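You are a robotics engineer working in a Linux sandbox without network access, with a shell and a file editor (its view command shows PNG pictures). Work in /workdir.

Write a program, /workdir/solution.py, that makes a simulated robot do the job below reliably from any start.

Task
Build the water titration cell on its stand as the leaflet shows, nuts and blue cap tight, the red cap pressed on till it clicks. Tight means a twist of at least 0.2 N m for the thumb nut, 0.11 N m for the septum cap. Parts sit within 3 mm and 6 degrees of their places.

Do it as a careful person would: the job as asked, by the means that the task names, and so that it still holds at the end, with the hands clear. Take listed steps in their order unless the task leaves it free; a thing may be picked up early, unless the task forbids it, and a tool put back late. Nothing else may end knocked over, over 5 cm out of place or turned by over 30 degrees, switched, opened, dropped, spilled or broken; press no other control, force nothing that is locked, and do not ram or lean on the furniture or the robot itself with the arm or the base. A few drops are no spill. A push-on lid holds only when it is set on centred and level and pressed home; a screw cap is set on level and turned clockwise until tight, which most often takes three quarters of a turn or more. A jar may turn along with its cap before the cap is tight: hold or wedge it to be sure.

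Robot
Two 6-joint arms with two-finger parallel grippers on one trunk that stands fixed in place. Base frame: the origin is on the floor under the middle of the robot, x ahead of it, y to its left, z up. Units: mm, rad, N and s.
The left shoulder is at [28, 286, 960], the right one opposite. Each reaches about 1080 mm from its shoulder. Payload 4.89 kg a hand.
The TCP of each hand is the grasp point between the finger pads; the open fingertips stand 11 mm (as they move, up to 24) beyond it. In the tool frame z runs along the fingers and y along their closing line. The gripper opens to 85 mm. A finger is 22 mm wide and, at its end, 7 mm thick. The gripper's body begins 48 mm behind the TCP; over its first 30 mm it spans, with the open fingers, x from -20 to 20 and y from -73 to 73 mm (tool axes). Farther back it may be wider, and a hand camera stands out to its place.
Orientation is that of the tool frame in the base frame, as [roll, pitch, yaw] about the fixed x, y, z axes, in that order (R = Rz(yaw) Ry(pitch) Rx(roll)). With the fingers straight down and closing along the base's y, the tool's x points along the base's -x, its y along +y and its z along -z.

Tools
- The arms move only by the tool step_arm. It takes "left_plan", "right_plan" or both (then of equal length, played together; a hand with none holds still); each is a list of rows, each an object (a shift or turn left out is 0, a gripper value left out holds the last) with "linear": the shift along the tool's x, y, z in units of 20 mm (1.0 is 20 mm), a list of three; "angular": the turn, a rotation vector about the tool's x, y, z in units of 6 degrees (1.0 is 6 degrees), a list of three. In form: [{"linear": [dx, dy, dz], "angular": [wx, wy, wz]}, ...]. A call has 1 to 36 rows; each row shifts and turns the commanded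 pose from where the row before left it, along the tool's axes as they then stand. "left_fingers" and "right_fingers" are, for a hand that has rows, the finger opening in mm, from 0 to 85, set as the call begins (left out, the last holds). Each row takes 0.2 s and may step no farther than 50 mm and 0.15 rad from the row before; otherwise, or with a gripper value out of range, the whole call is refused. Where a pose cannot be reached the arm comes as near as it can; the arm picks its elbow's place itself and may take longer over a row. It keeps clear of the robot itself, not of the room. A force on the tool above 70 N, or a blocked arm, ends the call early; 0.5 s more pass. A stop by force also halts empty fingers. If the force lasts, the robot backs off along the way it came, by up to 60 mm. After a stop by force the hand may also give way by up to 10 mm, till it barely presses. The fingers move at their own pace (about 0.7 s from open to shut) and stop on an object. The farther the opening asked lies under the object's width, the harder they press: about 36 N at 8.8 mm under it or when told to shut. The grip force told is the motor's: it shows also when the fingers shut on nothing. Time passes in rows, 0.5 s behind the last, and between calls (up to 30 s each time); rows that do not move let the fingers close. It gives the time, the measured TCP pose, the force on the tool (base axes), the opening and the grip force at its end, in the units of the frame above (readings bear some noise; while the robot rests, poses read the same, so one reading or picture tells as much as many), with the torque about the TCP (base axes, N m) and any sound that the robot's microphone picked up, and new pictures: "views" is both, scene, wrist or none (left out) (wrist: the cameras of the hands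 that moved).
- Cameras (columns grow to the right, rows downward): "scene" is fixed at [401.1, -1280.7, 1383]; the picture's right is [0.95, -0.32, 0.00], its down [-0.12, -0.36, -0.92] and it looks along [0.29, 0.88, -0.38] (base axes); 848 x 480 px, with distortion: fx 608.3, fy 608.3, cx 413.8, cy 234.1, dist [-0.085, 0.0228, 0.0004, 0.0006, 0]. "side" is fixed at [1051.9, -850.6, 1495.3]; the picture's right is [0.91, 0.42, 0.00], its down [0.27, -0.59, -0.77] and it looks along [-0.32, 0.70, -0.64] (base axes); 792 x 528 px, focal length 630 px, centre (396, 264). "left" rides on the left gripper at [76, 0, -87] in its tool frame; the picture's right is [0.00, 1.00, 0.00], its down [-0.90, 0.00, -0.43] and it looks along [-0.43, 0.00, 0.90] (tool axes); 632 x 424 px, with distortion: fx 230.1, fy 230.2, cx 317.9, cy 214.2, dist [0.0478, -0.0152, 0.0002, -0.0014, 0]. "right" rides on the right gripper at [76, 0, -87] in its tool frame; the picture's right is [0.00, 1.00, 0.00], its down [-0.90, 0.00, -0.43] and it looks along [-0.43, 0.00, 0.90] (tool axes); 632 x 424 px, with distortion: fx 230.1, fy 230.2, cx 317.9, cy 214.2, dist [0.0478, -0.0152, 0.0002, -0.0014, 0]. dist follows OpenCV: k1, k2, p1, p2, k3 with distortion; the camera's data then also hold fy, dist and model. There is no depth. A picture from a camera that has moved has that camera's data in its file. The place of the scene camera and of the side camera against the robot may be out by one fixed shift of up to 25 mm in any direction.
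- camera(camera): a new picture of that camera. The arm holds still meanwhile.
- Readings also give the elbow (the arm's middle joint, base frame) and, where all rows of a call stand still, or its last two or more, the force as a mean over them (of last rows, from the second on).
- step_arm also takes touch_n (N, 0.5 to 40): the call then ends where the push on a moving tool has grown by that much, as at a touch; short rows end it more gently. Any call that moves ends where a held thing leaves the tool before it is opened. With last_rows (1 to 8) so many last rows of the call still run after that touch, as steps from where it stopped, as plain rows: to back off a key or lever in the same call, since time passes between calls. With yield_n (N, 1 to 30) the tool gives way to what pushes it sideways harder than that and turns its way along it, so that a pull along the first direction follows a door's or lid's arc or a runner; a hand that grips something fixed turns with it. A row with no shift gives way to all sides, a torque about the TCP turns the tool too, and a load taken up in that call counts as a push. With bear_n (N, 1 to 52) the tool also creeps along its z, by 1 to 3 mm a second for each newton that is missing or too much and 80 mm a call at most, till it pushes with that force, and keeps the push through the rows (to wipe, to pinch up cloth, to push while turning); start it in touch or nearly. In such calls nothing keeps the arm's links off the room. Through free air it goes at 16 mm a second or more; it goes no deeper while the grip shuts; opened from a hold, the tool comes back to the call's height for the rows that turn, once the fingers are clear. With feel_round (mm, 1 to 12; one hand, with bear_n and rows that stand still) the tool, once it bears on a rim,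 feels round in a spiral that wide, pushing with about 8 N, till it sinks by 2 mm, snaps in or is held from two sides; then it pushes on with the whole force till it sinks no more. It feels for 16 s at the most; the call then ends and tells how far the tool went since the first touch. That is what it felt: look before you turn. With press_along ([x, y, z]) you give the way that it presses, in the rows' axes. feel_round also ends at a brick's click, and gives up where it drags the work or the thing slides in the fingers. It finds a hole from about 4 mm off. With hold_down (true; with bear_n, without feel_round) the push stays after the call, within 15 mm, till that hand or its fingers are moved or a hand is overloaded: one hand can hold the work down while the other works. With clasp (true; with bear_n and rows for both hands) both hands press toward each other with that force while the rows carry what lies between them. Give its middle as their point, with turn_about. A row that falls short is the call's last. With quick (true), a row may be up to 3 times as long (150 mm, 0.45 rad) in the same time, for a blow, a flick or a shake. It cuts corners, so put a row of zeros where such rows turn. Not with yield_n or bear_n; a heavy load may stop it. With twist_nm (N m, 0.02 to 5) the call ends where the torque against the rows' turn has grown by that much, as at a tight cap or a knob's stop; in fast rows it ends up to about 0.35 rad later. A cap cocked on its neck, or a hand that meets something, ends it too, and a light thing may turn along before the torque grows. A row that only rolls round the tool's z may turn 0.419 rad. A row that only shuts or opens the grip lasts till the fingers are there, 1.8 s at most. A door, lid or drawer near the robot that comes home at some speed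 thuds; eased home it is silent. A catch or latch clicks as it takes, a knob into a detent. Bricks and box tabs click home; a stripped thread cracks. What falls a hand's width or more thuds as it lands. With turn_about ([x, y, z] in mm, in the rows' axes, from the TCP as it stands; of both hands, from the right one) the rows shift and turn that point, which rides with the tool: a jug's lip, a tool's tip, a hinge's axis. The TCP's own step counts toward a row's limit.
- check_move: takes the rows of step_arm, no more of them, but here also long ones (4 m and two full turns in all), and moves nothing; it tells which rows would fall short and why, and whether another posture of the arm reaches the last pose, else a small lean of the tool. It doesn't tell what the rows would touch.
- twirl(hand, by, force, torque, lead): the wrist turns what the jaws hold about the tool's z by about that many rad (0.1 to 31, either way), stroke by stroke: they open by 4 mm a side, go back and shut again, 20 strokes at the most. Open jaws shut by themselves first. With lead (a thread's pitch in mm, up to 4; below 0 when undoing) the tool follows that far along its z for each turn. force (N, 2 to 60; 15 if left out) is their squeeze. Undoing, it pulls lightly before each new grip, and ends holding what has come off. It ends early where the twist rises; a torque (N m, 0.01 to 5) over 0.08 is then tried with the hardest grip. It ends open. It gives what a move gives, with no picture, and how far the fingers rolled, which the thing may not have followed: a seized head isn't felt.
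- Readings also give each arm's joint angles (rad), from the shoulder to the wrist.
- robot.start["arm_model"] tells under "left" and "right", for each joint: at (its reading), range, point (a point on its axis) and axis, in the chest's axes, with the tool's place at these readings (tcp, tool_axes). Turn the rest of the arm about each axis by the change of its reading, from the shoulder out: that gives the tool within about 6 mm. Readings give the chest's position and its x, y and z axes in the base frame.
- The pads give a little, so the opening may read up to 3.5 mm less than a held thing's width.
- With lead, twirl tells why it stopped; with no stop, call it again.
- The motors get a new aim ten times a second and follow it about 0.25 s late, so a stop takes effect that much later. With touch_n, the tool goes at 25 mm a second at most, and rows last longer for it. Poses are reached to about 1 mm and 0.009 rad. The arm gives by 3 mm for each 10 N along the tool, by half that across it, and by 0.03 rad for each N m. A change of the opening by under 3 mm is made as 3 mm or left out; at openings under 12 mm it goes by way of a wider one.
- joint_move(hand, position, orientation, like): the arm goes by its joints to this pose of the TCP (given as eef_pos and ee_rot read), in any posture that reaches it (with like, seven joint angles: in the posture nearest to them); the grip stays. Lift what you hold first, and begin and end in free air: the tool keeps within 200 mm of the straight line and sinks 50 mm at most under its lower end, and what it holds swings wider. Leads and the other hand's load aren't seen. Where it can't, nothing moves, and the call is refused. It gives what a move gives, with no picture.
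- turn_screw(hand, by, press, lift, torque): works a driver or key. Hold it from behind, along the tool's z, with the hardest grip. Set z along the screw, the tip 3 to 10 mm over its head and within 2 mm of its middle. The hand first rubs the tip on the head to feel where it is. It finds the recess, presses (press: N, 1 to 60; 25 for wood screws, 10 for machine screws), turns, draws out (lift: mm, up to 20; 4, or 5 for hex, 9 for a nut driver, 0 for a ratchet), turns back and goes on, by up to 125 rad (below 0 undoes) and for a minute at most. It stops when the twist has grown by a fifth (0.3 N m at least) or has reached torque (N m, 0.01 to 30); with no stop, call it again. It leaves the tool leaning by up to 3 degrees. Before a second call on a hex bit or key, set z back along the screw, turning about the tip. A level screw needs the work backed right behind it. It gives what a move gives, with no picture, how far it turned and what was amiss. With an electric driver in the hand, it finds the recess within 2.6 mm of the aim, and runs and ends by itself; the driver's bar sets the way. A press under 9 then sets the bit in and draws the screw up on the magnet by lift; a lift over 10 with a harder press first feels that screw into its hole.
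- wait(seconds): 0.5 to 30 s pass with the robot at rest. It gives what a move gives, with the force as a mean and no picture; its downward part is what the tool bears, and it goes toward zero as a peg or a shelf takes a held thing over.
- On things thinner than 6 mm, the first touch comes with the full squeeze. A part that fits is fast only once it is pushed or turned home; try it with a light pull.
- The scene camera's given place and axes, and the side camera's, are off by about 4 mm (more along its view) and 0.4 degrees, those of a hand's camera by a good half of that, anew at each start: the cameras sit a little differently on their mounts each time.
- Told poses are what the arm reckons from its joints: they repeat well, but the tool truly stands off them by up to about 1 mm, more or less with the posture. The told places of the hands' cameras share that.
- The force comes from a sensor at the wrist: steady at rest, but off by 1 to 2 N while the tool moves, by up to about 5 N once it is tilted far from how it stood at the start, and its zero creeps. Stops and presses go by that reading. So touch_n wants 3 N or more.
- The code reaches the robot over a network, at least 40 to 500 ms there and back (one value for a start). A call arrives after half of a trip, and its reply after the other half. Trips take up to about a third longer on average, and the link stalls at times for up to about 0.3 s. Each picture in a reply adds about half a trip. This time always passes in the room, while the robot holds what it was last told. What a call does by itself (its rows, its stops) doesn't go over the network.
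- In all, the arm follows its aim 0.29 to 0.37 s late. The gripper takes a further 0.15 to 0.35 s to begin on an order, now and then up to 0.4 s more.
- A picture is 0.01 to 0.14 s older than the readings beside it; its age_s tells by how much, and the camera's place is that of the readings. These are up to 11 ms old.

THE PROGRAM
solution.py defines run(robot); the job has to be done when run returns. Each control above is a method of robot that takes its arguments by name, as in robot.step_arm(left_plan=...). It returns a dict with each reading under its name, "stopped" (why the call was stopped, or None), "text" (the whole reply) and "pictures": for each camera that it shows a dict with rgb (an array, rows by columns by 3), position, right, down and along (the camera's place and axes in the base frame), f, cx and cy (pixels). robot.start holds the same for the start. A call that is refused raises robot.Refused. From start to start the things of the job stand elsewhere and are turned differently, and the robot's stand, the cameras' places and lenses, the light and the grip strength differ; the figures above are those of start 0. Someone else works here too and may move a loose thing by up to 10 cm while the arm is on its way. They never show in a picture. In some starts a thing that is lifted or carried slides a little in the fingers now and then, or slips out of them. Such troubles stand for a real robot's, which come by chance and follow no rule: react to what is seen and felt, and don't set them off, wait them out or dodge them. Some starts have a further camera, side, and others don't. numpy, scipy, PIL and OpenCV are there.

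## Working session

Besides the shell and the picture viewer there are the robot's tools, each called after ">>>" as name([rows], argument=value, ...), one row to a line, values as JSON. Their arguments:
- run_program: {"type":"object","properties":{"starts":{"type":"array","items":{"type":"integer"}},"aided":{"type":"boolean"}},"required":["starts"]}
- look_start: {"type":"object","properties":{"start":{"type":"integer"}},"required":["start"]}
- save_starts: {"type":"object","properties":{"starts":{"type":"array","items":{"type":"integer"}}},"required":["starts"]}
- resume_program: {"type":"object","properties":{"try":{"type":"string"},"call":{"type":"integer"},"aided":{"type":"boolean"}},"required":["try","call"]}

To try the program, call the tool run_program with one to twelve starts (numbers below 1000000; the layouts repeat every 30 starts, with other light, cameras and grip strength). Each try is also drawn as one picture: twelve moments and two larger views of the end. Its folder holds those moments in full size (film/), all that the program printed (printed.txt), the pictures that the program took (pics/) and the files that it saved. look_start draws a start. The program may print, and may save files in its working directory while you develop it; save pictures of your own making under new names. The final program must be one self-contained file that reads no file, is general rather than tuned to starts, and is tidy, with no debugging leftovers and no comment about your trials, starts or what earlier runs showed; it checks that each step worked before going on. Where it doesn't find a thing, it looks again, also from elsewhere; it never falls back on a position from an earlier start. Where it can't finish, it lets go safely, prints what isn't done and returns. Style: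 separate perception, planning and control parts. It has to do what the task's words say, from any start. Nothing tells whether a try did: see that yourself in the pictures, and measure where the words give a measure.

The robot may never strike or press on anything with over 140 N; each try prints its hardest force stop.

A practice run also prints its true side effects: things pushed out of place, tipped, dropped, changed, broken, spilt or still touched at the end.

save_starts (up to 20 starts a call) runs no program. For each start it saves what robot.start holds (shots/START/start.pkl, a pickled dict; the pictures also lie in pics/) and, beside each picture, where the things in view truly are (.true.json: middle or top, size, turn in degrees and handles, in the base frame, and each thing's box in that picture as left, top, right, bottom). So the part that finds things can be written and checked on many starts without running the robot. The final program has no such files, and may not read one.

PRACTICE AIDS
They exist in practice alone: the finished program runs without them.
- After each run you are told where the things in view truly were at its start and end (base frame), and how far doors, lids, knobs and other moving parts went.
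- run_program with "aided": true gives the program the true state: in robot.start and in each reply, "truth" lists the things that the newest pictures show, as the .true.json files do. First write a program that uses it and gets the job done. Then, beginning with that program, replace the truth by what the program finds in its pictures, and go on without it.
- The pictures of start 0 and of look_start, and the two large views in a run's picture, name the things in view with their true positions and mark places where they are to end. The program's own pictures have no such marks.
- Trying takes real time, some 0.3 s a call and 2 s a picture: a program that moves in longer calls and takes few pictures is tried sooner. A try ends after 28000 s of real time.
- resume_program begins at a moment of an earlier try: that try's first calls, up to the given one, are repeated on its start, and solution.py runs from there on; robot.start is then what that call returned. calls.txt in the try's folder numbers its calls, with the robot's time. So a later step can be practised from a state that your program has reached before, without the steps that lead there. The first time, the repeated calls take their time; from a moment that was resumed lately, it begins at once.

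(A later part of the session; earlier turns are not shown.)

>>> run_program(starts=[620,621,622,623,624,625,626,627,628,629,630,631])

```text
start 620: the program ran to its end; ended at 1826 s after 875 calls; force stops 0; side effects: none; picture: runs/038_start620/film.png
truly, at the start (base frame, mm): titration cell middle [831.0, 270.0, 780.0], turned -80.0 degrees; cell stirrer middle [603.0, 33.0, 745.0], turned -171.0 degrees; seal ring middle [838.0, 492.0, 744.0], turned 172.0 degrees; cell cover middle [583.0, 286.0, 752.0], turned 72.0 degrees; septum middle [795.0, -233.0, 771.0], turned -82.0 degrees; electrode bush middle [540.0, -127.0, 752.0], turned 58.0 degrees; bored stopper middle [910.0, 62.0, 751.0], turned -7.0 degrees; indicator electrode middle [840.0, -203.0, 794.0], turned -82.0 degrees; drain tube middle [845.0, -249.0, 788.0], turned -82.0 degrees; generator electrode middle [916.0, 173.0, 783.0], turned 57.0 degrees; drying tube middle [623.0, -8.0, 751.0], turned 15.0 degrees; thumb nut middle [676.0, 8.0, 747.0], turned -154.0 degrees; thumb nut middle [917.0, -114.0, 747.0], turned -145.0 degrees; septum cap middle [673.0, -150.0, 750.0], turned 59.0 degrees; drying tube cap middle [658.0, -338.0, 746.0], turned 61.0 degrees
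truly, at the end (base frame, mm): titration cell middle [770.0, 71.0, 806.0], turned -96.0 degrees; cell stirrer middle [771.0, 73.0, 775.0], turned -94.0 degrees; seal ring middle [771.0, 70.0, 846.0], turned 140.0 degrees; cell cover middle [771.0, 70.0, 862.0], turned -90.0 degrees; septum middle [750.0, 90.0, 875.0], turned -62.0 degrees; electrode bush middle [792.0, 49.0, 872.0], turned 90.0 degrees; bored stopper middle [750.0, 50.0, 873.0], turned -9.0 degrees; indicator electrode middle [792.0, 50.0, 867.0], turned -50.0 degrees; drain tube middle [751.0, 50.0, 858.0], turned -21.0 degrees; generator electrode middle [791.0, 91.0, 857.0], turned 12.0 degrees; drying tube middle [619.0, 46.0, 751.0], turned -145.0 degrees; thumb nut middle [800.0, -2.0, 868.0], turned -116.0 degrees; thumb nut middle [800.0, 142.0, 868.0], turned -124.0 degrees; septum cap middle [750.0, 91.0, 876.0], turned 120.0 degrees; drying tube cap middle [658.0, -338.0, 746.0], turned 61.0 degrees
Trying again, as the right arm did not get through: stopped in row 13 (right hand): the held thing left the tool; the commanded pose is now the measured one.
Trying again, as the nut is not where it was.
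Trying again, as the left arm has no way to get there.
Trying again, as the left arm has no way to get there.
Trying again, as the left arm has no way to get there.
Trying again, as the left arm has no way to get there.
Trying again, as the left arm has no way to get there.
Trying again, as the left arm has no way to get there.
Stopped: the left arm has no way to get there.
Not done: drying tube, red cap.

start 621: the program ran to its end; ended at 1808 s after 767 calls; force stops 0; side effects: none; picture: runs/038_start621/film.png
truly, at the start (base frame, mm): titration cell middle [885.0, -111.0, 780.0], turned 70.0 degrees; cell stirrer middle [642.0, -62.0, 745.0], turned -168.0 degrees; seal ring middle [788.0, 310.0, 744.0], turned -175.0 degrees; cell cover middle [625.0, 326.0, 752.0], turned -70.0 degrees; septum middle [766.0, -341.0, 771.0], turned -90.0 degrees; electrode bush middle [685.0, -367.0, 752.0], turned -73.0 degrees; bored stopper middle [697.0, -232.0, 751.0], turned 134.0 degrees; indicator electrode middle [814.0, -318.0, 794.0], turned -90.0 degrees; drain tube middle [813.0, -364.0, 788.0], turned -90.0 degrees; generator electrode middle [646.0, -468.0, 783.0], turned -97.0 degrees; drying tube middle [845.0, -407.0, 775.0], turned 65.0 degrees; thumb nut middle [620.0, -149.0, 747.0], turned 115.0 degrees; thumb nut middle [718.0, -456.0, 747.0], turned -175.0 degrees; septum cap middle [655.0, -16.0, 750.0], turned 105.0 degrees; drying tube cap middle [702.0, -159.0, 746.0], turned -157.0 degrees; electrode holder middle [790.0, -295.0, 755.0], turned -90.0 degrees
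truly, at the end (base frame, mm): titration cell middle [770.0, -30.0, 806.0], turned 85.0 degrees; cell stirrer middle [770.0, -33.0, 775.0], turned 108.0 degrees; seal ring middle [770.0, -31.0, 846.0], turned 154.0 degrees; cell cover middle [770.0, -30.0, 862.0], turned -90.0 degrees; septum middle [750.0, -10.0, 875.0], turned -75.0 degrees; electrode bush middle [790.0, -50.0, 872.0], turned -60.0 degrees; bored stopper middle [750.0, -50.0, 873.0], turned -151.0 degrees; indicator electrode middle [790.0, -51.0, 867.0], turned -75.0 degrees; drain tube middle [749.0, -50.0, 858.0], turned -30.0 degrees; generator electrode middle [790.0, -9.0, 857.0], turned -33.0 degrees; drying tube middle [790.0, -9.0, 917.0], turned 118.0 degrees; thumb nut middle [800.0, -102.0, 868.0], turned 166.0 degrees; thumb nut middle [800.0, 42.0, 868.0], turned -92.0 degrees; septum cap middle [749.0, -9.0, 876.0], turned 135.0 degrees; drying tube cap middle [790.0, -9.0, 951.0], turned 158.0 degrees
The cell is built.

start 622: the program ran to its end; ended at 1765 s after 795 calls; force stops 0; side effects: none; picture: runs/038_start622/film.png
truly, at the start (base frame, mm): titration cell middle [867.0, 201.0, 780.0], turned -137.0 degrees; cell stirrer middle [904.0, 96.0, 745.0], turned 72.0 degrees; seal ring middle [971.0, 365.0, 744.0], turned 77.0 degrees; cell cover middle [660.0, 361.0, 752.0], turned -41.0 degrees; septum middle [766.0, -291.0, 771.0], turned -90.0 degrees; electrode bush middle [773.0, -129.0, 752.0], turned -117.0 degrees; bored stopper middle [712.0, -160.0, 751.0], turned -36.0 degrees; indicator electrode middle [814.0, -268.0, 794.0], turned -90.0 degrees; drain tube middle [813.0, -314.0, 788.0], turned -90.0 degrees; generator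 electrode middle [640.0, 44.0, 783.0], turned -146.0 degrees; drying tube middle [854.0, -401.0, 775.0], turned 42.0 degrees; thumb nut middle [789.0, -103.0, 747.0], turned -39.0 degrees; thumb nut middle [973.0, -278.0, 747.0], turned 164.0 degrees; septum cap middle [641.0, -25.0, 750.0], turned -87.0 degrees; drying tube cap middle [920.0, -56.0, 746.0], turned 164.0 degrees; electrode holder middle [790.0, -245.0, 755.0], turned -90.0 degrees
truly, at the end (base frame, mm): titration cell middle [770.0, 19.0, 806.0], turned -151.0 degrees; cell stirrer middle [755.0, 20.0, 775.0], turned -110.0 degrees; seal ring middle [770.0, 20.0, 846.0], turned 62.0 degrees; cell cover middle [771.0, 20.0, 862.0], turned -90.0 degrees; septum middle [750.0, 40.0, 875.0], turned -60.0 degrees; electrode bush middle [792.0, -1.0, 872.0], turned 171.0 degrees; bored stopper middle [750.0, 0.0, 874.0], turned 28.0 degrees; indicator electrode middle [791.0, -1.0, 867.0], turned -75.0 degrees; drain tube middle [750.0, -1.0, 859.0], turned -30.0 degrees; generator electrode middle [791.0, 40.0, 857.0], turned -131.0 degrees; drying tube middle [791.0, 40.0, 917.0], turned 87.0 degrees; thumb nut middle [800.0, -52.0, 868.0], turned -67.0 degrees; thumb nut middle [800.0, 92.0, 868.0], turned -140.0 degrees; septum cap middle [750.0, 40.0, 876.0], turned -60.0 degrees; drying tube cap middle [791.0, 40.0, 951.0], turned 164.0 degrees
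The cell is built.

start 623: the program ran to its end; ended at 2511 s after 1299 calls; force stops 0; side effects: none; picture: runs/038_start623/film.png
truly, at the start (base frame, mm): titration cell middle [948.0, 220.0, 780.0], turned 36.0 degrees; cell stirrer middle [723.0, -213.0, 745.0], turned -28.0 degrees; seal ring middle [820.0, 380.0, 744.0], turned 105.0 degrees; cell cover middle [733.0, 82.0, 752.0], turned 61.0 degrees; septum middle [828.0, -347.0, 771.0], turned -87.0 degrees; electrode bush middle [991.0, -403.0, 752.0], turned 161.0 degrees; bored stopper middle [671.0, -258.0, 751.0], turned -111.0 degrees; indicator electrode middle [875.0, -322.0, 794.0], turned -87.0 degrees; drain tube middle [876.0, -368.0, 788.0], turned -87.0 degrees; generator electrode middle [703.0, -63.0, 783.0], turned 149.0 degrees; drying tube middle [664.0, -212.0, 775.0], turned 89.0 degrees; thumb nut middle [737.0, -137.0, 747.0], turned -111.0 degrees; thumb nut middle [759.0, -409.0, 747.0], turned 116.0 degrees; septum cap middle [972.0, -312.0, 750.0], turned -33.0 degrees; drying tube cap middle [1019.0, -116.0, 746.0], turned 34.0 degrees
truly, at the end (base frame, mm): titration cell middle [871.0, -31.0, 806.0], turned 68.0 degrees; cell stirrer middle [880.0, -31.0, 775.0], turned 113.0 degrees; seal ring middle [870.0, -31.0, 846.0], turned 121.0 degrees; cell cover middle [871.0, -30.0, 862.0], turned -90.0 degrees; septum middle [850.0, -10.0, 875.0], turned -75.0 degrees; electrode bush middle [891.0, -51.0, 872.0], turned 180.0 degrees; bored stopper middle [850.0, -51.0, 873.0], turned 26.0 degrees; indicator electrode middle [891.0, -51.0, 867.0], turned -72.0 degrees; drain tube middle [850.0, -51.0, 858.0], turned -28.0 degrees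; generator electrode middle [891.0, -10.0, 857.0], turned -166.0 degrees; drying tube middle [891.0, -9.0, 917.0], turned 106.0 degrees; thumb nut middle [900.0, 42.0, 868.0], turned -71.0 degrees; thumb nut middle [900.0, -102.0, 868.0], turned -177.0 degrees; septum cap middle [850.0, -10.0, 876.0], turned 63.0 degrees; drying tube cap middle [870.0, -26.0, 872.0], turned -127.0 degrees
Trying again, as the red cap is not home.
Trying again, as the red cap is not where it was.
Trying again, as the red cap cannot be found.
Trying again, as the red cap cannot be found.
Trying again, as the red cap cannot be found.
Trying again, as the red cap cannot be found.
Stopped: the red cap cannot be found.
Not done: red cap.

start 624: the program ran to its end; ended at 1716 s after 787 calls; force stops 0; side effects: none; picture: runs/038_start624/film.png
truly, at the start (base frame, mm): titration cell middle [898.0, 175.0, 780.0], turned 98.0 degrees; cell stirrer middle [750.0, -275.0, 745.0], turned 92.0 degrees; seal ring middle [824.0, 355.0, 744.0], turned 1.0 degrees; cell cover middle [646.0, 277.0, 752.0], turned 124.0 degrees; septum middle [816.0, -291.0, 771.0], turned -90.0 degrees; electrode bush middle [931.0, -359.0, 752.0], turned 137.0 degrees; bored stopper middle [848.0, -121.0, 751.0], turned -129.0 degrees; indicator electrode middle [864.0, -268.0, 794.0], turned -90.0 degrees; drain tube middle [863.0, -314.0, 788.0], turned -90.0 degrees; generator electrode middle [657.0, 96.0, 783.0], turned 18.0 degrees; drying tube middle [771.0, -228.0, 775.0], turned 14.0 degrees; thumb nut middle [711.0, -106.0, 747.0], turned -133.0 degrees; thumb nut middle [757.0, -167.0, 747.0], turned -115.0 degrees; septum cap middle [649.0, -75.0, 750.0], turned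 -163.0 degrees; drying tube cap middle [690.0, -154.0, 746.0], turned 93.0 degrees
truly, at the end (base frame, mm): titration cell middle [820.0, 20.0, 806.0], turned 83.0 degrees; cell stirrer middle [817.0, 20.0, 775.0], turned -91.0 degrees; seal ring middle [820.0, 19.0, 846.0], turned -14.0 degrees; cell cover middle [820.0, 19.0, 862.0], turned -90.0 degrees; septum middle [799.0, 40.0, 875.0], turned -60.0 degrees; electrode bush middle [841.0, -1.0, 873.0], turned 150.0 degrees; bored stopper middle [799.0, -1.0, 874.0], turned -116.0 degrees; indicator electrode middle [841.0, 0.0, 867.0], turned -60.0 degrees; drain tube middle [799.0, -1.0, 859.0], turned -31.0 degrees; generator electrode middle [840.0, 40.0, 857.0], turned 3.0 degrees; drying tube middle [840.0, 40.0, 917.0], turned 29.0 degrees; thumb nut middle [850.0, -52.0, 868.0], turned -118.0 degrees; thumb nut middle [850.0, 92.0, 868.0], turned -73.0 degrees; septum cap middle [799.0, 40.0, 876.0], turned -101.0 degrees; drying tube cap middle [840.0, 40.0, 951.0], turned 107.0 degrees
Trying again, as the red cap is not where it was.
The cell is built.

start 625: the program ran to its end; ended at 1894 s after 749 calls; force stops 0; side effects: none; picture: runs/038_start625/film.png
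truly, at the start (base frame, mm): titration cell middle [749.0, -438.0, 780.0], turned -85.0 degrees; cell stirrer middle [548.0, -642.0, 745.0], turned -168.0 degrees; seal ring middle [973.0, -405.0, 744.0], turned -41.0 degrees; cell cover middle [622.0, -269.0, 752.0], turned 159.0 degrees; septum middle [351.0, -634.0, 771.0], turned -147.0 degrees; electrode bush middle [321.0, -773.0, 752.0], turned 65.0 degrees; bored stopper middle [432.0, -469.0, 751.0], turned -94.0 degrees; indicator electrode middle [397.0, -661.0, 794.0], turned -147.0 degrees; drain tube middle [357.0, -685.0, 788.0], turned -147.0 degrees; generator electrode middle [416.0, -410.0, 783.0], turned -21.0 degrees; drying tube middle [497.0, -439.0, 775.0], turned -102.0 degrees; thumb nut middle [597.0, -688.0, 747.0], turned -49.0 degrees; thumb nut middle [618.0, -632.0, 747.0], turned -81.0 degrees; septum cap middle [231.0, -580.0, 750.0], turned 13.0 degrees; drying tube cap middle [261.0, -706.0, 746.0], turned 15.0 degrees
truly, at the end (base frame, mm): titration cell middle [594.0, -495.0, 806.0], turned -84.0 degrees; cell stirrer middle [582.0, -483.0, 775.0], turned -135.0 degrees; seal ring middle [594.0, -495.0, 846.0], turned -71.0 degrees; cell cover middle [594.0, -495.0, 862.0], turned -135.0 degrees; septum middle [594.0, -466.0, 875.0], turned -102.0 degrees; electrode bush middle [594.0, -525.0, 872.0], turned 108.0 degrees; bored stopper middle [565.0, -495.0, 873.0], turned -35.0 degrees; indicator electrode middle [594.0, -525.0, 867.0], turned -120.0 degrees; drain tube middle [565.0, -495.0, 858.0], turned -68.0 degrees; generator electrode middle [623.0, -496.0, 857.0], turned -6.0 degrees; drying tube middle [623.0, -496.0, 917.0], turned -102.0 degrees; thumb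 nut middle [666.0, -465.0, 868.0], turned 9.0 degrees; thumb nut middle [564.0, -567.0, 868.0], turned -62.0 degrees; septum cap middle [594.0, -466.0, 876.0], turned 118.0 degrees; drying tube cap middle [623.0, -496.0, 951.0], turned 75.0 degrees; electrode holder middle [403.0, -629.0, 755.0], turned -147.0 degrees
The cell is built.

start 626: the program ran to its end; ended at 1643 s after 744 calls; force stops 0; side effects: none; picture: runs/038_start626/film.png
truly, at the start (base frame, mm): titration cell middle [824.0, 259.0, 780.0], turned 29.0 degrees; cell stirrer middle [544.0, 141.0, 745.0], turned -140.0 degrees; seal ring middle [802.0, 483.0, 744.0], turned -15.0 degrees; cell cover middle [579.0, 401.0, 752.0], turned -60.0 degrees; septum middle [640.0, -185.0, 771.0], turned -56.0 degrees; electrode bush middle [637.0, 15.0, 752.0], turned 9.0 degrees; bored stopper middle [484.0, 101.0, 751.0], turned 38.0 degrees; indicator electrode middle [667.0, -139.0, 794.0], turned -56.0 degrees; drain tube middle [691.0, -178.0, 788.0], turned -56.0 degrees; generator electrode middle [526.0, -293.0, 783.0], turned -125.0 degrees; drying tube middle [866.0, -37.0, 775.0], turned -107.0 degrees; thumb nut middle [714.0, -305.0, 747.0], turned -119.0 degrees; thumb nut middle [544.0, 21.0, 747.0], turned 43.0 degrees; septum cap middle [583.0, 72.0, 750.0], turned -159.0 degrees; drying tube cap middle [598.0, 196.0, 746.0], turned 40.0 degrees; electrode holder middle [634.0, -133.0, 755.0], turned -56.0 degrees
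truly, at the end (base frame, mm): titration cell middle [720.0, 120.0, 806.0], turned 12.0 degrees; cell stirrer middle [736.0, 119.0, 775.0], turned 72.0 degrees; seal ring middle [720.0, 120.0, 846.0], turned -30.0 degrees; cell cover middle [720.0, 120.0, 862.0], turned -90.0 degrees; septum middle [699.0, 140.0, 875.0], turned -41.0 degrees; electrode bush middle [740.0, 99.0, 872.0], turned 12.0 degrees; bored stopper middle [699.0, 99.0, 873.0], turned 68.0 degrees; indicator electrode middle [741.0, 99.0, 867.0], turned -45.0 degrees; drain tube middle [699.0, 99.0, 858.0], turned 0.0 degrees; generator electrode middle [740.0, 140.0, 857.0], turned -125.0 degrees; drying tube middle [740.0, 140.0, 917.0], turned -107.0 degrees; thumb nut middle [750.0, 48.0, 868.0], turned -47.0 degrees; thumb nut middle [750.0, 192.0, 868.0], turned 85.0 degrees; septum cap middle [699.0, 140.0, 876.0], turned -118.0 degrees; drying tube cap middle [740.0, 140.0, 951.0], turned 39.0 degrees
The cell is built.

start 627: the program ran to its end; ended at 1800 s after 872 calls; force stops 0; side effects: none; picture: runs/038_start627/film.png
truly, at the start (base frame, mm): titration cell middle [932.0, 95.0, 780.0], turned -40.0 degrees; cell stirrer middle [664.0, 70.0, 745.0], turned 175.0 degrees; seal ring middle [888.0, 393.0, 744.0], turned 19.0 degrees; cell cover middle [698.0, 290.0, 752.0], turned 116.0 degrees; septum middle [817.0, -355.0, 771.0], turned -87.0 degrees; electrode bush middle [838.0, -170.0, 750.0], turned -8.0 degrees; bored stopper middle [760.0, -388.0, 751.0], turned -9.0 degrees; indicator electrode middle [864.0, -329.0, 794.0], turned -87.0 degrees; drain tube middle [865.0, -376.0, 788.0], turned -87.0 degrees; generator electrode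 middle [974.0, -317.0, 783.0], turned 30.0 degrees; drying tube middle [723.0, -34.0, 751.0], turned 38.0 degrees; thumb nut middle [676.0, -59.0, 747.0], turned 168.0 degrees; thumb nut middle [721.0, -222.0, 747.0], turned 154.0 degrees; septum cap middle [664.0, -258.0, 750.0], turned 50.0 degrees; drying tube cap middle [684.0, -105.0, 746.0], turned -8.0 degrees; electrode holder middle [839.0, -308.0, 755.0], turned -87.0 degrees
truly, at the end (base frame, mm): titration cell middle [820.0, -31.0, 806.0], turned -39.0 degrees; cell stirrer middle [822.0, -29.0, 775.0], turned 67.0 degrees; seal ring middle [819.0, -31.0, 846.0], turned -10.0 degrees; cell cover middle [820.0, -30.0, 862.0], turned -90.0 degrees; septum middle [799.0, -10.0, 875.0], turned -60.0 degrees; electrode bush middle [840.0, -51.0, 872.0], turned 60.0 degrees; bored stopper middle [800.0, -51.0, 873.0], turned 81.0 degrees; indicator electrode middle [840.0, -51.0, 867.0], turned -71.0 degrees; drain tube middle [799.0, -51.0, 858.0], turned -14.0 degrees; generator electrode middle [841.0, -10.0, 857.0], turned 0.0 degrees; drying tube middle [841.0, -10.0, 917.0], turned 41.0 degrees; thumb nut middle [850.0, 42.0, 868.0], turned -132.0 degrees; thumb nut middle [850.0, -102.0, 868.0], turned -165.0 degrees; septum cap middle [799.0, -10.0, 876.0], turned 102.0 degrees; drying tube cap middle [841.0, -10.0, 951.0], turned 6.0 degrees
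Trying again, as the seal ring is not in the jaws.
The cell is built.

start 628: the program ran to its end; ended at 1872 s after 875 calls; force stops 0; side effects: none; picture: runs/038_start628/film.png
truly, at the start (base frame, mm): titration cell middle [845.0, 137.0, 780.0], turned 124.0 degrees; cell stirrer middle [600.0, 226.0, 745.0], turned -154.0 degrees; seal ring middle [777.0, 362.0, 744.0], turned -179.0 degrees; cell cover middle [584.0, 373.0, 752.0], turned 61.0 degrees; septum middle [794.0, -302.0, 771.0], turned -92.0 degrees; electrode bush middle [618.0, -104.0, 752.0], turned 22.0 degrees; bored stopper middle [645.0, -339.0, 751.0], turned 97.0 degrees; indicator electrode middle [843.0, -280.0, 794.0], turned -92.0 degrees; drain tube middle [839.0, -327.0, 788.0], turned -92.0 degrees; generator electrode middle [598.0, -290.0, 783.0], turned -57.0 degrees; drying tube middle [819.0, -7.0, 775.0], turned 122.0 degrees; thumb nut middle [564.0, 34.0, 747.0], turned -165.0 degrees; thumb nut middle [664.0, -152.0, 747.0], turned 109.0 degrees; septum cap middle [561.0, -159.0, 750.0], turned -175.0 degrees; drying tube cap middle [496.0, -78.0, 746.0], turned 132.0 degrees; electrode holder middle [819.0, -256.0, 755.0], turned -92.0 degrees
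truly, at the end (base frame, mm): titration cell middle [720.0, 21.0, 806.0], turned 108.0 degrees; cell stirrer middle [722.0, 31.0, 775.0], turned 93.0 degrees; seal ring middle [720.0, 21.0, 846.0], turned 151.0 degrees; cell cover middle [720.0, 20.0, 862.0], turned -90.0 degrees; septum middle [700.0, 41.0, 875.0], turned -57.0 degrees; electrode bush middle [741.0, 0.0, 872.0], turned 152.0 degrees; bored stopper middle [700.0, 0.0, 873.0], turned 174.0 degrees; indicator electrode middle [741.0, 0.0, 867.0], turned -75.0 degrees; drain tube middle [700.0, 0.0, 858.0], turned -33.0 degrees; generator electrode middle [741.0, 40.0, 857.0], turned -12.0 degrees; drying tube middle [741.0, 40.0, 917.0], turned -13.0 degrees; thumb nut middle [750.0, 92.0, 868.0], turned -127.0 degrees; thumb nut middle [750.0, -52.0, 868.0], turned 165.0 degrees; septum cap middle [700.0, 41.0, 876.0], turned 148.0 degrees; drying tube cap middle [741.0, 40.0, 951.0], turned 134.0 degrees
Trying again, as the left arm did not get through: stopped in row 11 (left hand): the held thing left the tool; the commanded pose is now the measured one.
Trying again, as the left arm did not get through: stopped in row 11 (left hand): the held thing left the tool; the commanded pose is now the measured one.
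Trying again, as the left arm did not get through: stopped in row 4 (left hand): the held thing left the tool; the commanded pose is now the measured one.
The cell is built.

start 629: the program ran to its end; ended at 1633 s after 783 calls; force stops 0; side effects: none; picture: runs/038_start629/film.png
truly, at the start (base frame, mm): titration cell middle [952.0, 155.0, 780.0], turned 16.0 degrees; cell stirrer middle [630.0, -174.0, 745.0], turned 100.0 degrees; seal ring middle [892.0, 357.0, 744.0], turned 168.0 degrees; cell cover middle [695.0, 274.0, 752.0], turned 98.0 degrees; septum middle [811.0, -379.0, 771.0], turned -94.0 degrees; electrode bush middle [644.0, -239.0, 752.0], turned 102.0 degrees; bored stopper middle [688.0, -389.0, 751.0], turned 116.0 degrees; indicator electrode middle [861.0, -359.0, 794.0], turned -94.0 degrees; drain tube middle [856.0, -406.0, 788.0], turned -94.0 degrees; generator electrode middle [908.0, -469.0, 783.0], turned 85.0 degrees; drying tube middle [725.0, -70.0, 775.0], turned -28.0 degrees; thumb nut middle [847.0, 68.0, 747.0], turned -173.0 degrees; thumb nut middle [936.0, -327.0, 747.0], turned 133.0 degrees; septum cap middle [613.0, -420.0, 750.0], turned -141.0 degrees; drying tube cap middle [647.0, -92.0, 746.0], turned 85.0 degrees; electrode holder middle [838.0, -335.0, 755.0], turned -94.0 degrees
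truly, at the end (base frame, mm): titration cell middle [820.0, -80.0, 806.0], turned 1.0 degrees; cell stirrer middle [828.0, -79.0, 775.0], turned 92.0 degrees; seal ring middle [820.0, -80.0, 846.0], turned 154.0 degrees; cell cover middle [820.0, -80.0, 862.0], turned -90.0 degrees; septum middle [799.0, -60.0, 875.0], turned -88.0 degrees; electrode bush middle [840.0, -100.0, 872.0], turned 119.0 degrees; bored stopper middle [799.0, -101.0, 873.0], turned -150.0 degrees; indicator electrode middle [840.0, -99.0, 867.0], turned -75.0 degrees; drain tube middle [799.0, -101.0, 858.0], turned -19.0 degrees; generator electrode middle [840.0, -60.0, 857.0], turned 144.0 degrees; drying tube middle [840.0, -60.0, 917.0], turned 26.0 degrees; thumb nut middle [850.0, -152.0, 868.0], turned -97.0 degrees; thumb nut middle [850.0, -8.0, 868.0], turned -155.0 degrees; septum cap middle [799.0, -60.0, 876.0], turned -66.0 degrees; drying tube cap middle [840.0, -60.0, 951.0], turned 86.0 degrees
The cell is built.

start 630: the program ran to its end; ended at 2256 s after 1093 calls; force stops 0; side effects: none; picture: runs/038_start630/film.png
truly, at the start (base frame, mm): titration cell middle [769.0, 54.0, 780.0], turned 117.0 degrees; cell stirrer middle [814.0, -247.0, 745.0], turned -116.0 degrees; seal ring middle [1048.0, 291.0, 744.0], turned 91.0 degrees; cell cover middle [736.0, 237.0, 752.0], turned 3.0 degrees; septum middle [865.0, -424.0, 771.0], turned -105.0 degrees; electrode bush middle [687.0, -181.0, 752.0], turned -177.0 degrees; bored stopper middle [793.0, -457.0, 751.0], turned 2.0 degrees; indicator electrode middle [917.0, -414.0, 794.0], turned -105.0 degrees; drain tube middle [904.0, -459.0, 788.0], turned -105.0 degrees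; generator electrode middle [702.0, -257.0, 783.0], turned 89.0 degrees; drying tube middle [997.0, -81.0, 775.0], turned -42.0 degrees; thumb nut middle [876.0, -236.0, 747.0], turned 155.0 degrees; thumb nut middle [773.0, -177.0, 747.0], turned 141.0 degrees; septum cap middle [989.0, -218.0, 750.0], turned -38.0 degrees; drying tube cap middle [712.0, -110.0, 746.0], turned 175.0 degrees
truly, at the end (base frame, mm): titration cell middle [871.0, -80.0, 806.0], turned 102.0 degrees; cell stirrer middle [862.0, -78.0, 775.0], turned -79.0 degrees; seal ring middle [871.0, -80.0, 846.0], turned 72.0 degrees; cell cover middle [871.0, -80.0, 862.0], turned -90.0 degrees; septum middle [850.0, -59.0, 875.0], turned -75.0 degrees; electrode bush middle [891.0, -100.0, 873.0], turned -148.0 degrees; bored stopper middle [850.0, -99.0, 873.0], turned 91.0 degrees; indicator electrode middle [891.0, -101.0, 867.0], turned -73.0 degrees; drain tube middle [850.0, -99.0, 858.0], turned -31.0 degrees; generator electrode middle [891.0, -59.0, 857.0], turned -90.0 degrees; drying tube middle [891.0, -59.0, 917.0], turned -102.0 degrees; thumb nut middle [900.0, -8.0, 868.0], turned -142.0 degrees; thumb nut middle [900.0, -152.0, 868.0], turned 162.0 degrees; septum cap middle [850.0, -59.0, 876.0], turned 21.0 degrees; drying tube cap middle [891.0, -59.0, 951.0], turned 175.0 degrees
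Trying again, as the cover is not where it was.
Trying again, as the right arm did not get through: stopped in row 5 (right hand): the held thing left the tool; the commanded pose is now the measured one.
The cell is built.

start 631: the program ran to its end; ended at 1884 s after 892 calls; force stops 0; side effects: none; picture: runs/038_start631/film.png
truly, at the start (base frame, mm): titration cell middle [949.0, 168.0, 780.0], turned -14.0 degrees; cell stirrer middle [931.0, -125.0, 745.0], turned -109.0 degrees; seal ring middle [872.0, 337.0, 744.0], turned 33.0 degrees; cell cover middle [675.0, 315.0, 752.0], turned 70.0 degrees; septum middle [811.0, -278.0, 771.0], turned -90.0 degrees; electrode bush middle [918.0, -325.0, 752.0], turned 48.0 degrees; bored stopper middle [721.0, -2.0, 751.0], turned -54.0 degrees; indicator electrode middle [859.0, -256.0, 794.0], turned -90.0 degrees; drain tube middle [857.0, -302.0, 788.0], turned -90.0 degrees; generator electrode middle [641.0, -254.0, 783.0], turned 136.0 degrees; drying tube middle [635.0, -128.0, 775.0], turned -141.0 degrees; thumb nut middle [717.0, -71.0, 747.0], turned 176.0 degrees; thumb nut middle [851.0, -405.0, 747.0], turned 13.0 degrees; septum cap middle [628.0, 77.0, 750.0], turned 25.0 degrees; drying tube cap middle [689.0, 68.0, 746.0], turned 124.0 degrees; electrode holder middle [835.0, -233.0, 755.0], turned -90.0 degrees
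truly, at the end (base frame, mm): titration cell middle [820.0, 21.0, 806.0], turned 14.0 degrees; cell stirrer middle [820.0, 23.0, 775.0], turned -90.0 degrees; seal ring middle [820.0, 19.0, 846.0], turned 16.0 degrees; cell cover middle [820.0, 20.0, 862.0], turned -90.0 degrees; septum middle [799.0, 41.0, 875.0], turned -61.0 degrees; electrode bush middle [840.0, 0.0, 872.0], turned 62.0 degrees; bored stopper middle [800.0, 0.0, 874.0], turned 4.0 degrees; indicator electrode middle [840.0, 0.0, 867.0], turned -80.0 degrees; drain tube middle [799.0, 0.0, 859.0], turned -32.0 degrees; generator electrode middle [841.0, 41.0, 857.0], turned 152.0 degrees; drying tube middle [841.0, 41.0, 917.0], turned -126.0 degrees; thumb nut middle [850.0, -52.0, 868.0], turned -153.0 degrees; thumb nut middle [850.0, 92.0, 868.0], turned 93.0 degrees; septum cap middle [799.0, 41.0, 876.0], turned 72.0 degrees; drying tube cap middle [841.0, 41.0, 951.0], turned 124.0 degrees
Trying again, as the left arm did not get through: stopped in row 12 (left hand): the held thing left the tool; the commanded pose is now the measured one.
The cell is built.
```

```bash
cd /workdir; awk '/checkpoint done12/{f=1} f' runs/038_start620/log.txt | cut -c1-200 | head -90
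```

```text
== checkpoint done12 call 832 cpu 102
   #833 1743s l [ 400.6  539.8 1100.7] off [ 0.6 -0.2  0.7] F [-0.6  0.3 -0.3] T [0.06 0.01 0.03] w 5.5 0.1   
   #834 1748s r [629.5 -60.6 953. ] off [-0.8  0.7  0. ] F [ 0.6  0.1 -0.9] T [0.05 0.12 0.01] w 84.6 0.0 {'fingers': 85.0}  
   shot 56
   #836 1750s r [724.7 -27.  953.2] off [-0.2  0.2  0.2] F [ 0.7 -0.3 -0.8] T [-0.02  0.1   0.02] w 84.6 0.2 {'fingers': 85.0}  
   shot 57
   #838 1755s r [ 398.3 -538.2 1100.3] off [-1.7  1.8  0.3] F [ 0.5 -0.4 -1.2] T [0.03 0.17 0.02] w 84.6 0.0   
   #839 1760s l [631.7   6.9 953.8] off [1.4 0.1 0.8] F [-0.7  0.5 -0.1] T [-0.1  -0.05  0.02] w 85.0 0.1 {'fingers': 85.0}  
   shot 58
   locate drying tube [(0.56, array([620.,  45., 751.]), -0.0), (0.21, array([438., -16., 751.]), 0.0)]
   #841 1766s l [682.9 -33.9 853.8] off [-0.1  0.3 -0.2] F [-0.   0.2 -0.6] T [0.   0.   0.03] w 85.0 0.1 {'fingers': 85.0}  
   shot 59
   #843 1769s l [721.5  45.3 914.2] off [0.3 0.4 0.2] F [-0.4  0.2 -0.3] T [0.03 0.02 0.03] w 85.0 0.2 {'fingers': 85.0}  
   shot 60
   #845 1772s l [682.8 123.9 913.9] off [-0.1 -0.1 -0.1] F [ 0.   0.6 -0.4] T [-0.07  0.03  0.03] w 85.0 0.0 {'fingers': 85.0}  
   shot 61
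   locate drying tube [(0.52, array([620.,  45., 751.]), -0.0), (0.1, array([626.,  39., 775.]), -1.0)]
STAGE drying tube left 4.9 [590.39 -79.89 740.  ] -0.0 1.0 [39, 52] 22
TROUBLE the left arm has no way to get there
   #847 1775s l [682.8 123.9 913.9] off [0. 0. 0.] F [ 0.   0.9 -0.1] T [-0.08  0.03  0.03] w 85.0 0.1   
   #848 1776s l [682.8 123.9 913.9] off [0. 0. 0.] F [ 0.1  0.9 -0.1] T [-0.08  0.03  0.03] w 85.0 0.1 {'fingers': 85.0}  
   #849 1778s l [682.8 123.9 913.9] off [0. 0. 0.] F [ 0.   0.9 -0.1] T [-0.08  0.02  0.02] w 85.0 0.0   
   #850 1780s l [683.  123.6 958.5] off [ 0.2 -0.3 -0.4] F [-1.   0.3 -0. ] T [ 0.   -0.1   0.02] w 85.0 0.1   
STAGE drying tube left 4.9 [590.39 -79.89 740.  ] -0.0 1.0 [39, 52] 22
TROUBLE the left arm has no way to get there
   #851 1782s l [683.  123.6 958.5] off [0. 0. 0.] F [-1.   0.2 -0.1] T [-0.01 -0.12  0.02] w 85.0 0.1   
   #852 1783s l [683.  123.6 958.5] off [0. 0. 0.] F [-1.1  0.2 -0.1] T [-0.01 -0.1   0.02] w 85.0 0.1 {'fingers': 85.0}  
   #853 1785s l [683.  123.6 958.5] off [0. 0. 0.] F [-1.   0.2 -0.1] T [ 0.03 -0.13  0.02] w 85.0 0.0   
   #854 1787s l [ 683.3  123.6 1003.8] off [0.3 0.  0.3] F [-1.1  0.7 -0.1] T [-0.03 -0.13  0.01] w 85.0 0.1   
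STAGE drying tube left 4.9 [590.39 -79.89 740.  ] -0.0 1.0 [39, 52] 22
TROUBLE the left arm has no way to get there
   #855 1789s l [ 683.3  123.6 1003.7] off [ 0.   0.  -0.1] F [-1.1  0.4 -0.2] T [-0.05 -0.13  0.01] w 85.0 0.0   
   #856 1790s l [ 683.3  123.6 1003.7] off [ 0.   0.  -0.1] F [-1.   0.4 -0.3] T [ 0.   -0.13  0.01] w 85.0 0.0 {'fingers': 85.0}  
   #857 1792s l [ 683.3  123.6 1003.7] off [ 0.   0.  -0.1] F [-1.   0.4 -0.2] T [-0.02 -0.11  0.01] w 85.0 0.1   
   #858 1794s l [ 683.2  123.1 1048.7] off [-0.1 -0.5 -0.1] F [-0.3  0.1 -0.5] T [0.06 0.02 0.  ] w 85.0 0.0   
STAGE drying tube left 4.9 [590.39 -79.89 740.  ] -0.0 1.0 [39, 52] 22
TROUBLE the left arm has no way to get there
   #859 1796s l [ 683.3  123.1 1048.6] off [ 0.1  0.  -0.1] F [-0.2  0.  -0.8] T [ 0.05  0.02 -0.01] w 85.0 0.2   
   #860 1797s l [ 683.3  123.1 1048.6] off [ 0.1  0.  -0.1] F [-0.2 -0.  -0.8] T [0.08 0.04 0.  ] w 85.0 0.0 {'fingers': 85.0}  
   #861 1799s l [ 683.3  123.1 1048.6] off [ 0.1  0.  -0.1] F [-0.2 -0.  -0.8] T [0.02 0.05 0.  ] w 85.0 0.0   
   #862 1801s l [ 683.7  123.  1093.2] off [ 0.5 -0.1 -0.5] F [-0.1  0.3 -0.5] T [0.03 0.03 0.  ] w 85.0 0.1   
STAGE drying tube left 4.9 [590.39 -79.89 740.  ] -0.0 1.0 [39, 52] 22
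TROUBLE the left arm has no way to get there
   #863 1803s l [ 683.7  123.  1093.2] off [0. 0. 0.] F [ 0.1  0.2 -0.6] T [0.02 0.05 0.  ] w 85.0 0.0   
   #864 1804s l [ 683.7  123.  1093.2] off [0. 0. 0.] F [ 0.   0.2 -0.6] T [-0.04  0.05  0.01] w 85.0 0.0 {'fingers': 85.0}  
   #865 1806s l [ 683.7  123.  1093.2] off [0. 0. 0.] F [ 0.   0.1 -0.6] T [ 0.01 -0.01  0.  ] w 85.0 0.1   
   #866 1808s l [ 683.7  122.8 1137.8] off [ 0.  -0.2 -0.4] F [-1.2  0.8 -0.2] T [-0.05 -0.13  0.01] w 85.0 0.1   
STAGE drying tube left 4.9 [590.39 -79.89 740.  ] -0.0 1.0 [39, 52] 22
TROUBLE the left arm has no way to get there
   #867 1810s l [ 683.7  122.7 1137.7] off [ 0.  -0.1 -0.1] F [-1.2  0.8 -0.2] T [-0.09 -0.13  0.  ] w 85.0 0.0   
   #868 1811s l [ 683.7  122.7 1137.7] off [ 0.  -0.1 -0.1] F [-1.2  0.8 -0.2] T [-0.07 -0.11  0.01] w 85.0 0.0 {'fingers': 85.0}  
   #869 1813s l [ 683.7  122.7 1137.7] off [ 0.  -0.1 -0.1] F [-1.2  0.8 -0.2] T [-0.06 -0.11  0.01] w 85.0 0.1   
   #870 1815s l [ 684.2  122.4 1182.6] off [ 0.5 -0.4 -0.2] F [-0.8  0.2 -0.1] T [ 0.06 -0.07  0.02] w 85.0 0.1   
STAGE drying tube left 4.9 [590.39 -79.89 740.  ] -0.0 1.0 [39, 52] 22
TROUBLE the left arm has no way to get there
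   #871 1816s l [ 684.1  122.4 1182.7] off [-0.1  0.   0.1] F [-0.7 -0.  -0.2] T [ 0.07 -0.04  0.02] w 85.0 0.0   
   #872 1818s l [ 684.2  122.4 1182.7] off [0.  0.  0.1] F [-0.7 -0.1 -0.2] T [ 0.06 -0.05  0.02] w 85.0 0.0 {'fingers': 85.0}  
   #873 1820s l [ 684.2  122.4 1182.7] off [0.  0.  0.1] F [-0.7 -0.1 -0.2] T [ 0.06 -0.05  0.02] w 85.0 0.0   
   #874 1822s l [ 684.5  122.2 1227.8] off [ 0.3 -0.2  0.2] F [-1.2  0.6  0.1] T [-0.02 -0.15  0.  ] w 85.0 0.2   
   #875 1826s l [ 398.4  539.  1101.9] off [-1.6 -1.   1.9] F [-0.9  0.4 -0.8] T [ 0.06 -0.06  0.02] w 85.0 0.1   
```

```bash
cd /workdir; awk '/checkpoint done13/{f=1} f' runs/038_start623/log.txt | cut -c1-200 | head -60; awk '/checkpoint done13/{f=1} f' runs/038_start623/log.txt | grep -vE "^   (#|shot)" | cut -c1-160 | sed -n 10,50p
```

```text
== checkpoint done13 call 1028 cpu 99
PLAN red cap right 6.1 tilt [30, 30] hold [-4.05  0.   27.86] 33
   #1029 1993s r [1017.1 -119.7  812.7] off [ 1.  -0.2 -0.2] F [ 0.3 -2.1 -0.6] T [ 0.24 -0.02  0.1 ] w 32.8 0.0 {'fingers': 33.0}  
   shot 43
   rival -0.05 [1.3 1.3]
   seen red cap [ 1.1  -0.07 -0.64] 0.83
   #1031 1994s r [1015.1 -119.1  812.9] off [-0.1  0.2  0.2] F [ 0.1 -1.9 -0.9] T [ 0.23 -0.05  0.09] w 32.8 0.0 {'touch_n': 6}  
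   #1032 1996s r [1015.1 -120.3  812.8] off [-0.1  0.1  0.9] F [ 0.1 -2.1 -0.6] T [ 0.23 -0.04  0.11] w 32.8 0.1 {'touch_n': 6}  
   #1033 1998s r [1015.  -120.2  772. ] off [-0.2  0.2  1.1] F [ 0.1 -1.5 -0.2] T [0.13 0.   0.05] w 32.8 0.1 {'touch_n': 4}  
   #1034 2000s r [1015.1 -120.4  767.6] off [-0.1  0.   0.8] F [ 0.4 -2.5 -0.2] T [0.26 0.05 0.13] w 32.8 0.2 {'touch_n': 3}  
   #1035 2001s r [1015.  -120.4  767.6] off [-0.2  0.   0.8] F [ 0.3 -2.  -0.4] T [0.18 0.04 0.07] w 22.9 40.5 {'fingers': 0.0}  
   #1036 2003s r [1015.2 -120.2  782.4] off [-0.   0.2  0.6] F [ 0.3 -1.9 -1.2] T [ 0.22 -0.03  0.06] w 22.9 40.7   
   #1037 2009s r [ 886.5  -10.1 1004.7] off [-0.7  0.8  0.1] F [ 0.1 -2.3 -0.5] T [0.24 0.01 0.14] w 22.9 40.5   
   shot 44
   mark [ 0.21 -0.32] -0.39 0.82
   mark [ 0.35 -0.15] -0.39 0.57
   in hand [array([0.6, 0.1, 0. ]), array([ 7.3, -0. , -2.7])] [array([0., 0., 0.]), array([0., 3., 0.])] [0.32 0.59]
   #1039 2011s r [ 879.3  -13.1 1004.3] off [-0.6 -0.3 -0.4] F [ 0.4 -2.4 -0.7] T [0.25 0.02 0.15] w 22.9 40.8 {'touch_n': 6}  
   #1040 2013s r [879.2 -13.1 986.3] off [-0.7 -0.3  0.2] F [ 0.  -2.6 -0.6] T [ 0.26 -0.02  0.16] w 22.9 40.9 {'touch_n': 4}  
   #1041 2014s r [880.2 -13.4 985.4] off [ 0.1 -0.5 -0.1] F [ 0.  -2.7 -0.7] T [ 0.27 -0.05  0.16] w 22.9 41.0 {'touch_n': 6}  
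   #1042 2015s r [879.3 -12.8 985.4] off [ 0.1 -0.  -0.4] F [ 0.1 -2.3 -0.5] T [ 0.21 -0.03  0.12] w 22.9 40.9 {'touch_n': 6}  
   #1043 2017s r [879.1 -12.8 979.4] off [-0.1 -0.   9.2] F [ 0.4 -2.1  0.8] T [0.2  0.   0.13] w 22.9 40.6 {'touch_n': 4} stopped in row 6 (right hand): touch 
   #1044 2018s r [878.9 -12.8 979.4] off [-0.2  0.   9.7] F [ 0.5 -2.8  1.1] T [0.26 0.02 0.17] w 22.9 40.6 {'touch_n': 4} stopped in row 4 (right hand): touch 
   LEFT red cap 5.7 of 8
   #1045 2035s r [878.1 -15.4 979.5] off [-0.8 -2.6  0.1] F [-0.  -2.7  7. ] T [ 0.39 -0.07  0.17] w 22.9 40.8 {'feel_round': 3, 'bear_n': 14, 'press_along': [0.54, -0.0, 0.84]}  ['the right tool went
   LEFT after feeling 5.8
   AIM red cap right yaw -167 vision [ 0.35 -0.15] final [-0.69 -2.43]
   #1046 2037s r [ 878.1  -16.4 1001.5] off [ 0.  -1.  -5.2] F [ 0.2 -2.4 -1. ] T [ 0.21 -0.04  0.12] w 22.9 40.8   
   #1047 2039s r [ 878.3  -15.4 1006.4] off [ 0.2  0.  -0.3] F [ 0.4 -2.6 -1.2] T [ 0.24 -0.02  0.16] w 22.9 40.9   
   shot 45
   mark [-0.09 -0.16] -0.03 0.79
   mark [ 0.08 -0.23] -0.03 0.56
   in hand [array([-0.3, -0. , -0. ]), array([2.7, 0.1, 0.3])] [array([0., 0., 0.]), array([-0., -6., -0.])] [0.56 0.65]
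   #1049 2040s r [ 879.9  -12.8 1006.5] off [-0.1  0.1  0.1] F [ 0.1 -2.4 -1. ] T [ 0.24 -0.06  0.12] w 22.9 41.2 {'touch_n': 6}  
   #1050 2041s r [ 878.9  -12.3 1005.9] off [-0.5  0.8  0.3] F [ 0.2 -2.4 -0.5] T [ 0.23 -0.01  0.13] w 22.9 40.4 {'touch_n': 6}  
   #1051 2043s r [878.9 -12.4 985.8] off [-0.5  0.7  0.4] F [ 0.3 -2.2 -0.4] T [0.23 0.02 0.15] w 22.9 41.0 {'touch_n': 4}  
   #1052 2044s r [879.7 -13.5 985.4] off [-0.1  0.2  0.1] F [ 0.  -2.3 -0.6] T [ 0.22 -0.03  0.13] w 22.9 41.3 {'touch_n': 6}  
   #1053 2045s r [878.9 -12.5 985.7] off [-0.5  0.8  0. ] F [ 0.6 -2.4 -0.7] T [0.24 0.04 0.17] w 22.9 40.8 {'touch_n': 6}  
   #1054 2047s r [879.2 -12.5 979.5] off [-0.2  0.8  9.8] F [ 0.4 -1.9  0.2] T [0.18 0.   0.13] w 22.9 40.2 {'touch_n': 4} stopped in row 6 (right hand): touch 
   #1055 2048s r [879.1 -12.3 979.5] off [-0.1  0.2  9.8] F [ 0.1 -2.4  0.6] T [ 0.24 -0.04  0.16] w 22.9 40.7 {'touch_n': 4} stopped in row 4 (right hand): touch 
   LEFT red cap 5.8 of 8
   #1056 2066s r [879.3 -12.9 978.7] off [ 0.2 -0.6 -0.8] F [ 0.1 -2.9  7.1] T [ 0.21 -0.17  0.16] w 22.9 41.3 {'feel_round': 4, 'bear_n': 14, 'press_along': [0.55, -0.01, 0.83]}  ['the right tool wen
   LEFT after feeling 5.0
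   AIM red cap right yaw -166 vision [ 0.08 -0.23] final [0.46 0.25]
   #1057 2068s r [879.2 -13.  978.8] off [-0.1 -0.1  0.1] F [-0.1 -2.7 -0.5] T [ 0.25 -0.08  0.17] w 28.8 0.0 {'fingers': 29.0}  
   #1058 2070s r [ 880.3  -12.2 1018.6] off [ 1.   0.7 -5.1] F [ 0.1 -2.6 -1.2] T [ 0.29 -0.1   0.15] w 28.8 0.1   
   #1059 2072s r [ 879.9  -13.1 1023.8] off [ 0.6 -0.2  0.1] F [-0.  -2.4 -1.1] T [ 0.25 -0.11  0.11] w 28.8 0.1   
   #1060 2074s r [ 879.9  -13.1 1023.8] off [0. 0. 0.] F [-0.  -2.3 -1.2] T [ 0.24 -0.06  0.13] w 0.0 32.7 {'fingers': 0.0}  
   #1061 2075s r [ 885.1  -11.6 1023.4] off [-0.8 -0.1 -0.4] F [-0.3 -2.8 -1. ] T [ 0.27 -0.09  0.18] w 0.0 33.1 {'touch_n': 6}  
   #1062 2080s r [885.4 -11.5 978. ] off [-0.5  0.   1.3] F [ 0.5 -2.7  2.7] T [ 0.26 -0.02  0.17] w 0.0 32.7 {'touch_n': 4}  
   TOP red cap -3.3
   #1063 2082s r [885.9 -11.1 977.9] off [-1.7 -0.   8.8] F [-1.9 -4.2 14.5] T [ 0.25 -0.02  0.18] w 0.0 30.8   
   #1064 2085s r [887.1 -10.9 978.1] off [-1.9 -0.1 16.5] F [-3.9 -4.6 25.9] T [ 0.22 -0.05  0.16] w 0.0 30.1   
   #1065 2087s r [887.  -10.9 977.9] off [-2.7 -0.1 22.9] F [-5.  -5.3 35.4] T [ 0.24 -0.06  0.2 ] w 0.0 30.7   
   #1066 2089s r [886.8 -11.1 977.8] off [-2.6  0.  26.6] F [-5.7 -5.5 40.3] T [ 0.22 -0.07  0.16] w 0.0 30.6   
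   #1067 2091s r [886.  -11.2 977.6] off [-2.6  0.4 28.5] F [-5.7 -5.  43.2] T [ 0.26 -0.1   0.16] w 0.0 31.2   
   #1068 2093s r [885.5 -11.4 977.6] off [-2.2  0.6 29.9] F [-4.1 -4.3 46.1] T [ 0.25 -0.15  0.15] w 0.0 30.7   
   TOP pressed -3.7 [-3.81 -1.54 47.1 ] False
   #1069 2094s r [885.4 -11.5 977.5] off [-2.1  0.6 32.7] F [-3.4 -4.2 49.3] T [ 0.28 -0.21  0.16] w 0.0 30.9   
   #1070 2096s r [885.2 -11.5 977.5] off [-2.   0.8 34.7] F [-3.1 -4.1 53.9] T [ 0.27 -0.23  0.15] w 0.0 31.5   
   AIM red cap right yaw -167 vision [ 0.35 -0.15] final [-0.69 -2.43]
   mark [-0.09 -0.16] -0.03 0.79
   mark [ 0.08 -0.23] -0.03 0.56
   in hand [array([-0.3, -0. , -0. ]), array([2.7, 0.1, 0.3])] [array([0., 0., 0.]), array([-0., -6., -0.])] [0.56 0.65]
   LEFT red cap 5.8 of 8
   LEFT after feeling 5.0
   AIM red cap right yaw -166 vision [ 0.08 -0.23] final [0.46 0.25]
   TOP red cap -3.3
   TOP pressed -3.7 [-3.81 -1.54 47.1 ] False
   TOP harder -3.8 [-2.8  -1.34 54.94] False
TROUBLE the red cap is not home
PLAN red cap right 4.6 tilt [15, 15] hold [ 1.76  0.   27.77] 33
   rival -0.15 [3.5 2. ]
   seen red cap [-3.41  0.05  0.89] 0.01
TROUBLE the red cap is not where it was
   locate red cap [(0.36, array([866., -24., 872.]), 0.0), (0.25, array([867., -29., 865.]), -1.0)]
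   locate red cap [(0.29, array([868., -24., 871.]), -0.1), (0.27, array([875., -26., 865.]), -1.0)]
   locate red cap [(0.25, array([875., -25., 865.]), -1.0), (0.25, array([872., -29., 871.]), 0.0)]
   locate red cap [(0.25, array([875., -25., 865.]), -1.0), (0.25, array([872., -29., 871.]), 0.0)]
TROUBLE the red cap cannot be found
   locate red cap [(0.19, array([869., -13., 872.]), -0.1), (0.19, array([878., -27., 866.]), -1.0)]
   locate red cap [(0.24, array([880., -26., 873.]), 0.1), (0.19, array([870., -13., 872.]), 0.1)]
TROUBLE the red cap cannot be found
   locate red cap [(0.2, array([878., -26., 873.]), 0.0), (0.18, array([870., -13., 872.]), 0.0)]
   locate red cap [(0.21, array([870., -12., 872.]), -0.1), (0.2, array([881., -24., 873.]), -0.0)]
TROUBLE the red cap cannot be found
   locate red cap [(0.19, array([877., -27., 866.]), -1.0), (0.18, array([882., -26., 873.]), 0.0)]
   locate red cap [(0.22, array([881., -23., 872.]), 0.0), (0.2, array([870., -12., 871.]), -0.0)]
TROUBLE the red cap cannot be found
   locate red cap [(0.23, array([881., -26., 866.]), 1.0), (0.19, array([870., -12., 871.]), -0.0)]
   locate red cap [(0.2, array([877., -22., 865.]), 1.0), (0.19, array([870., -11., 871.]), -0.0)]
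TROUBLE the red cap cannot be found
```

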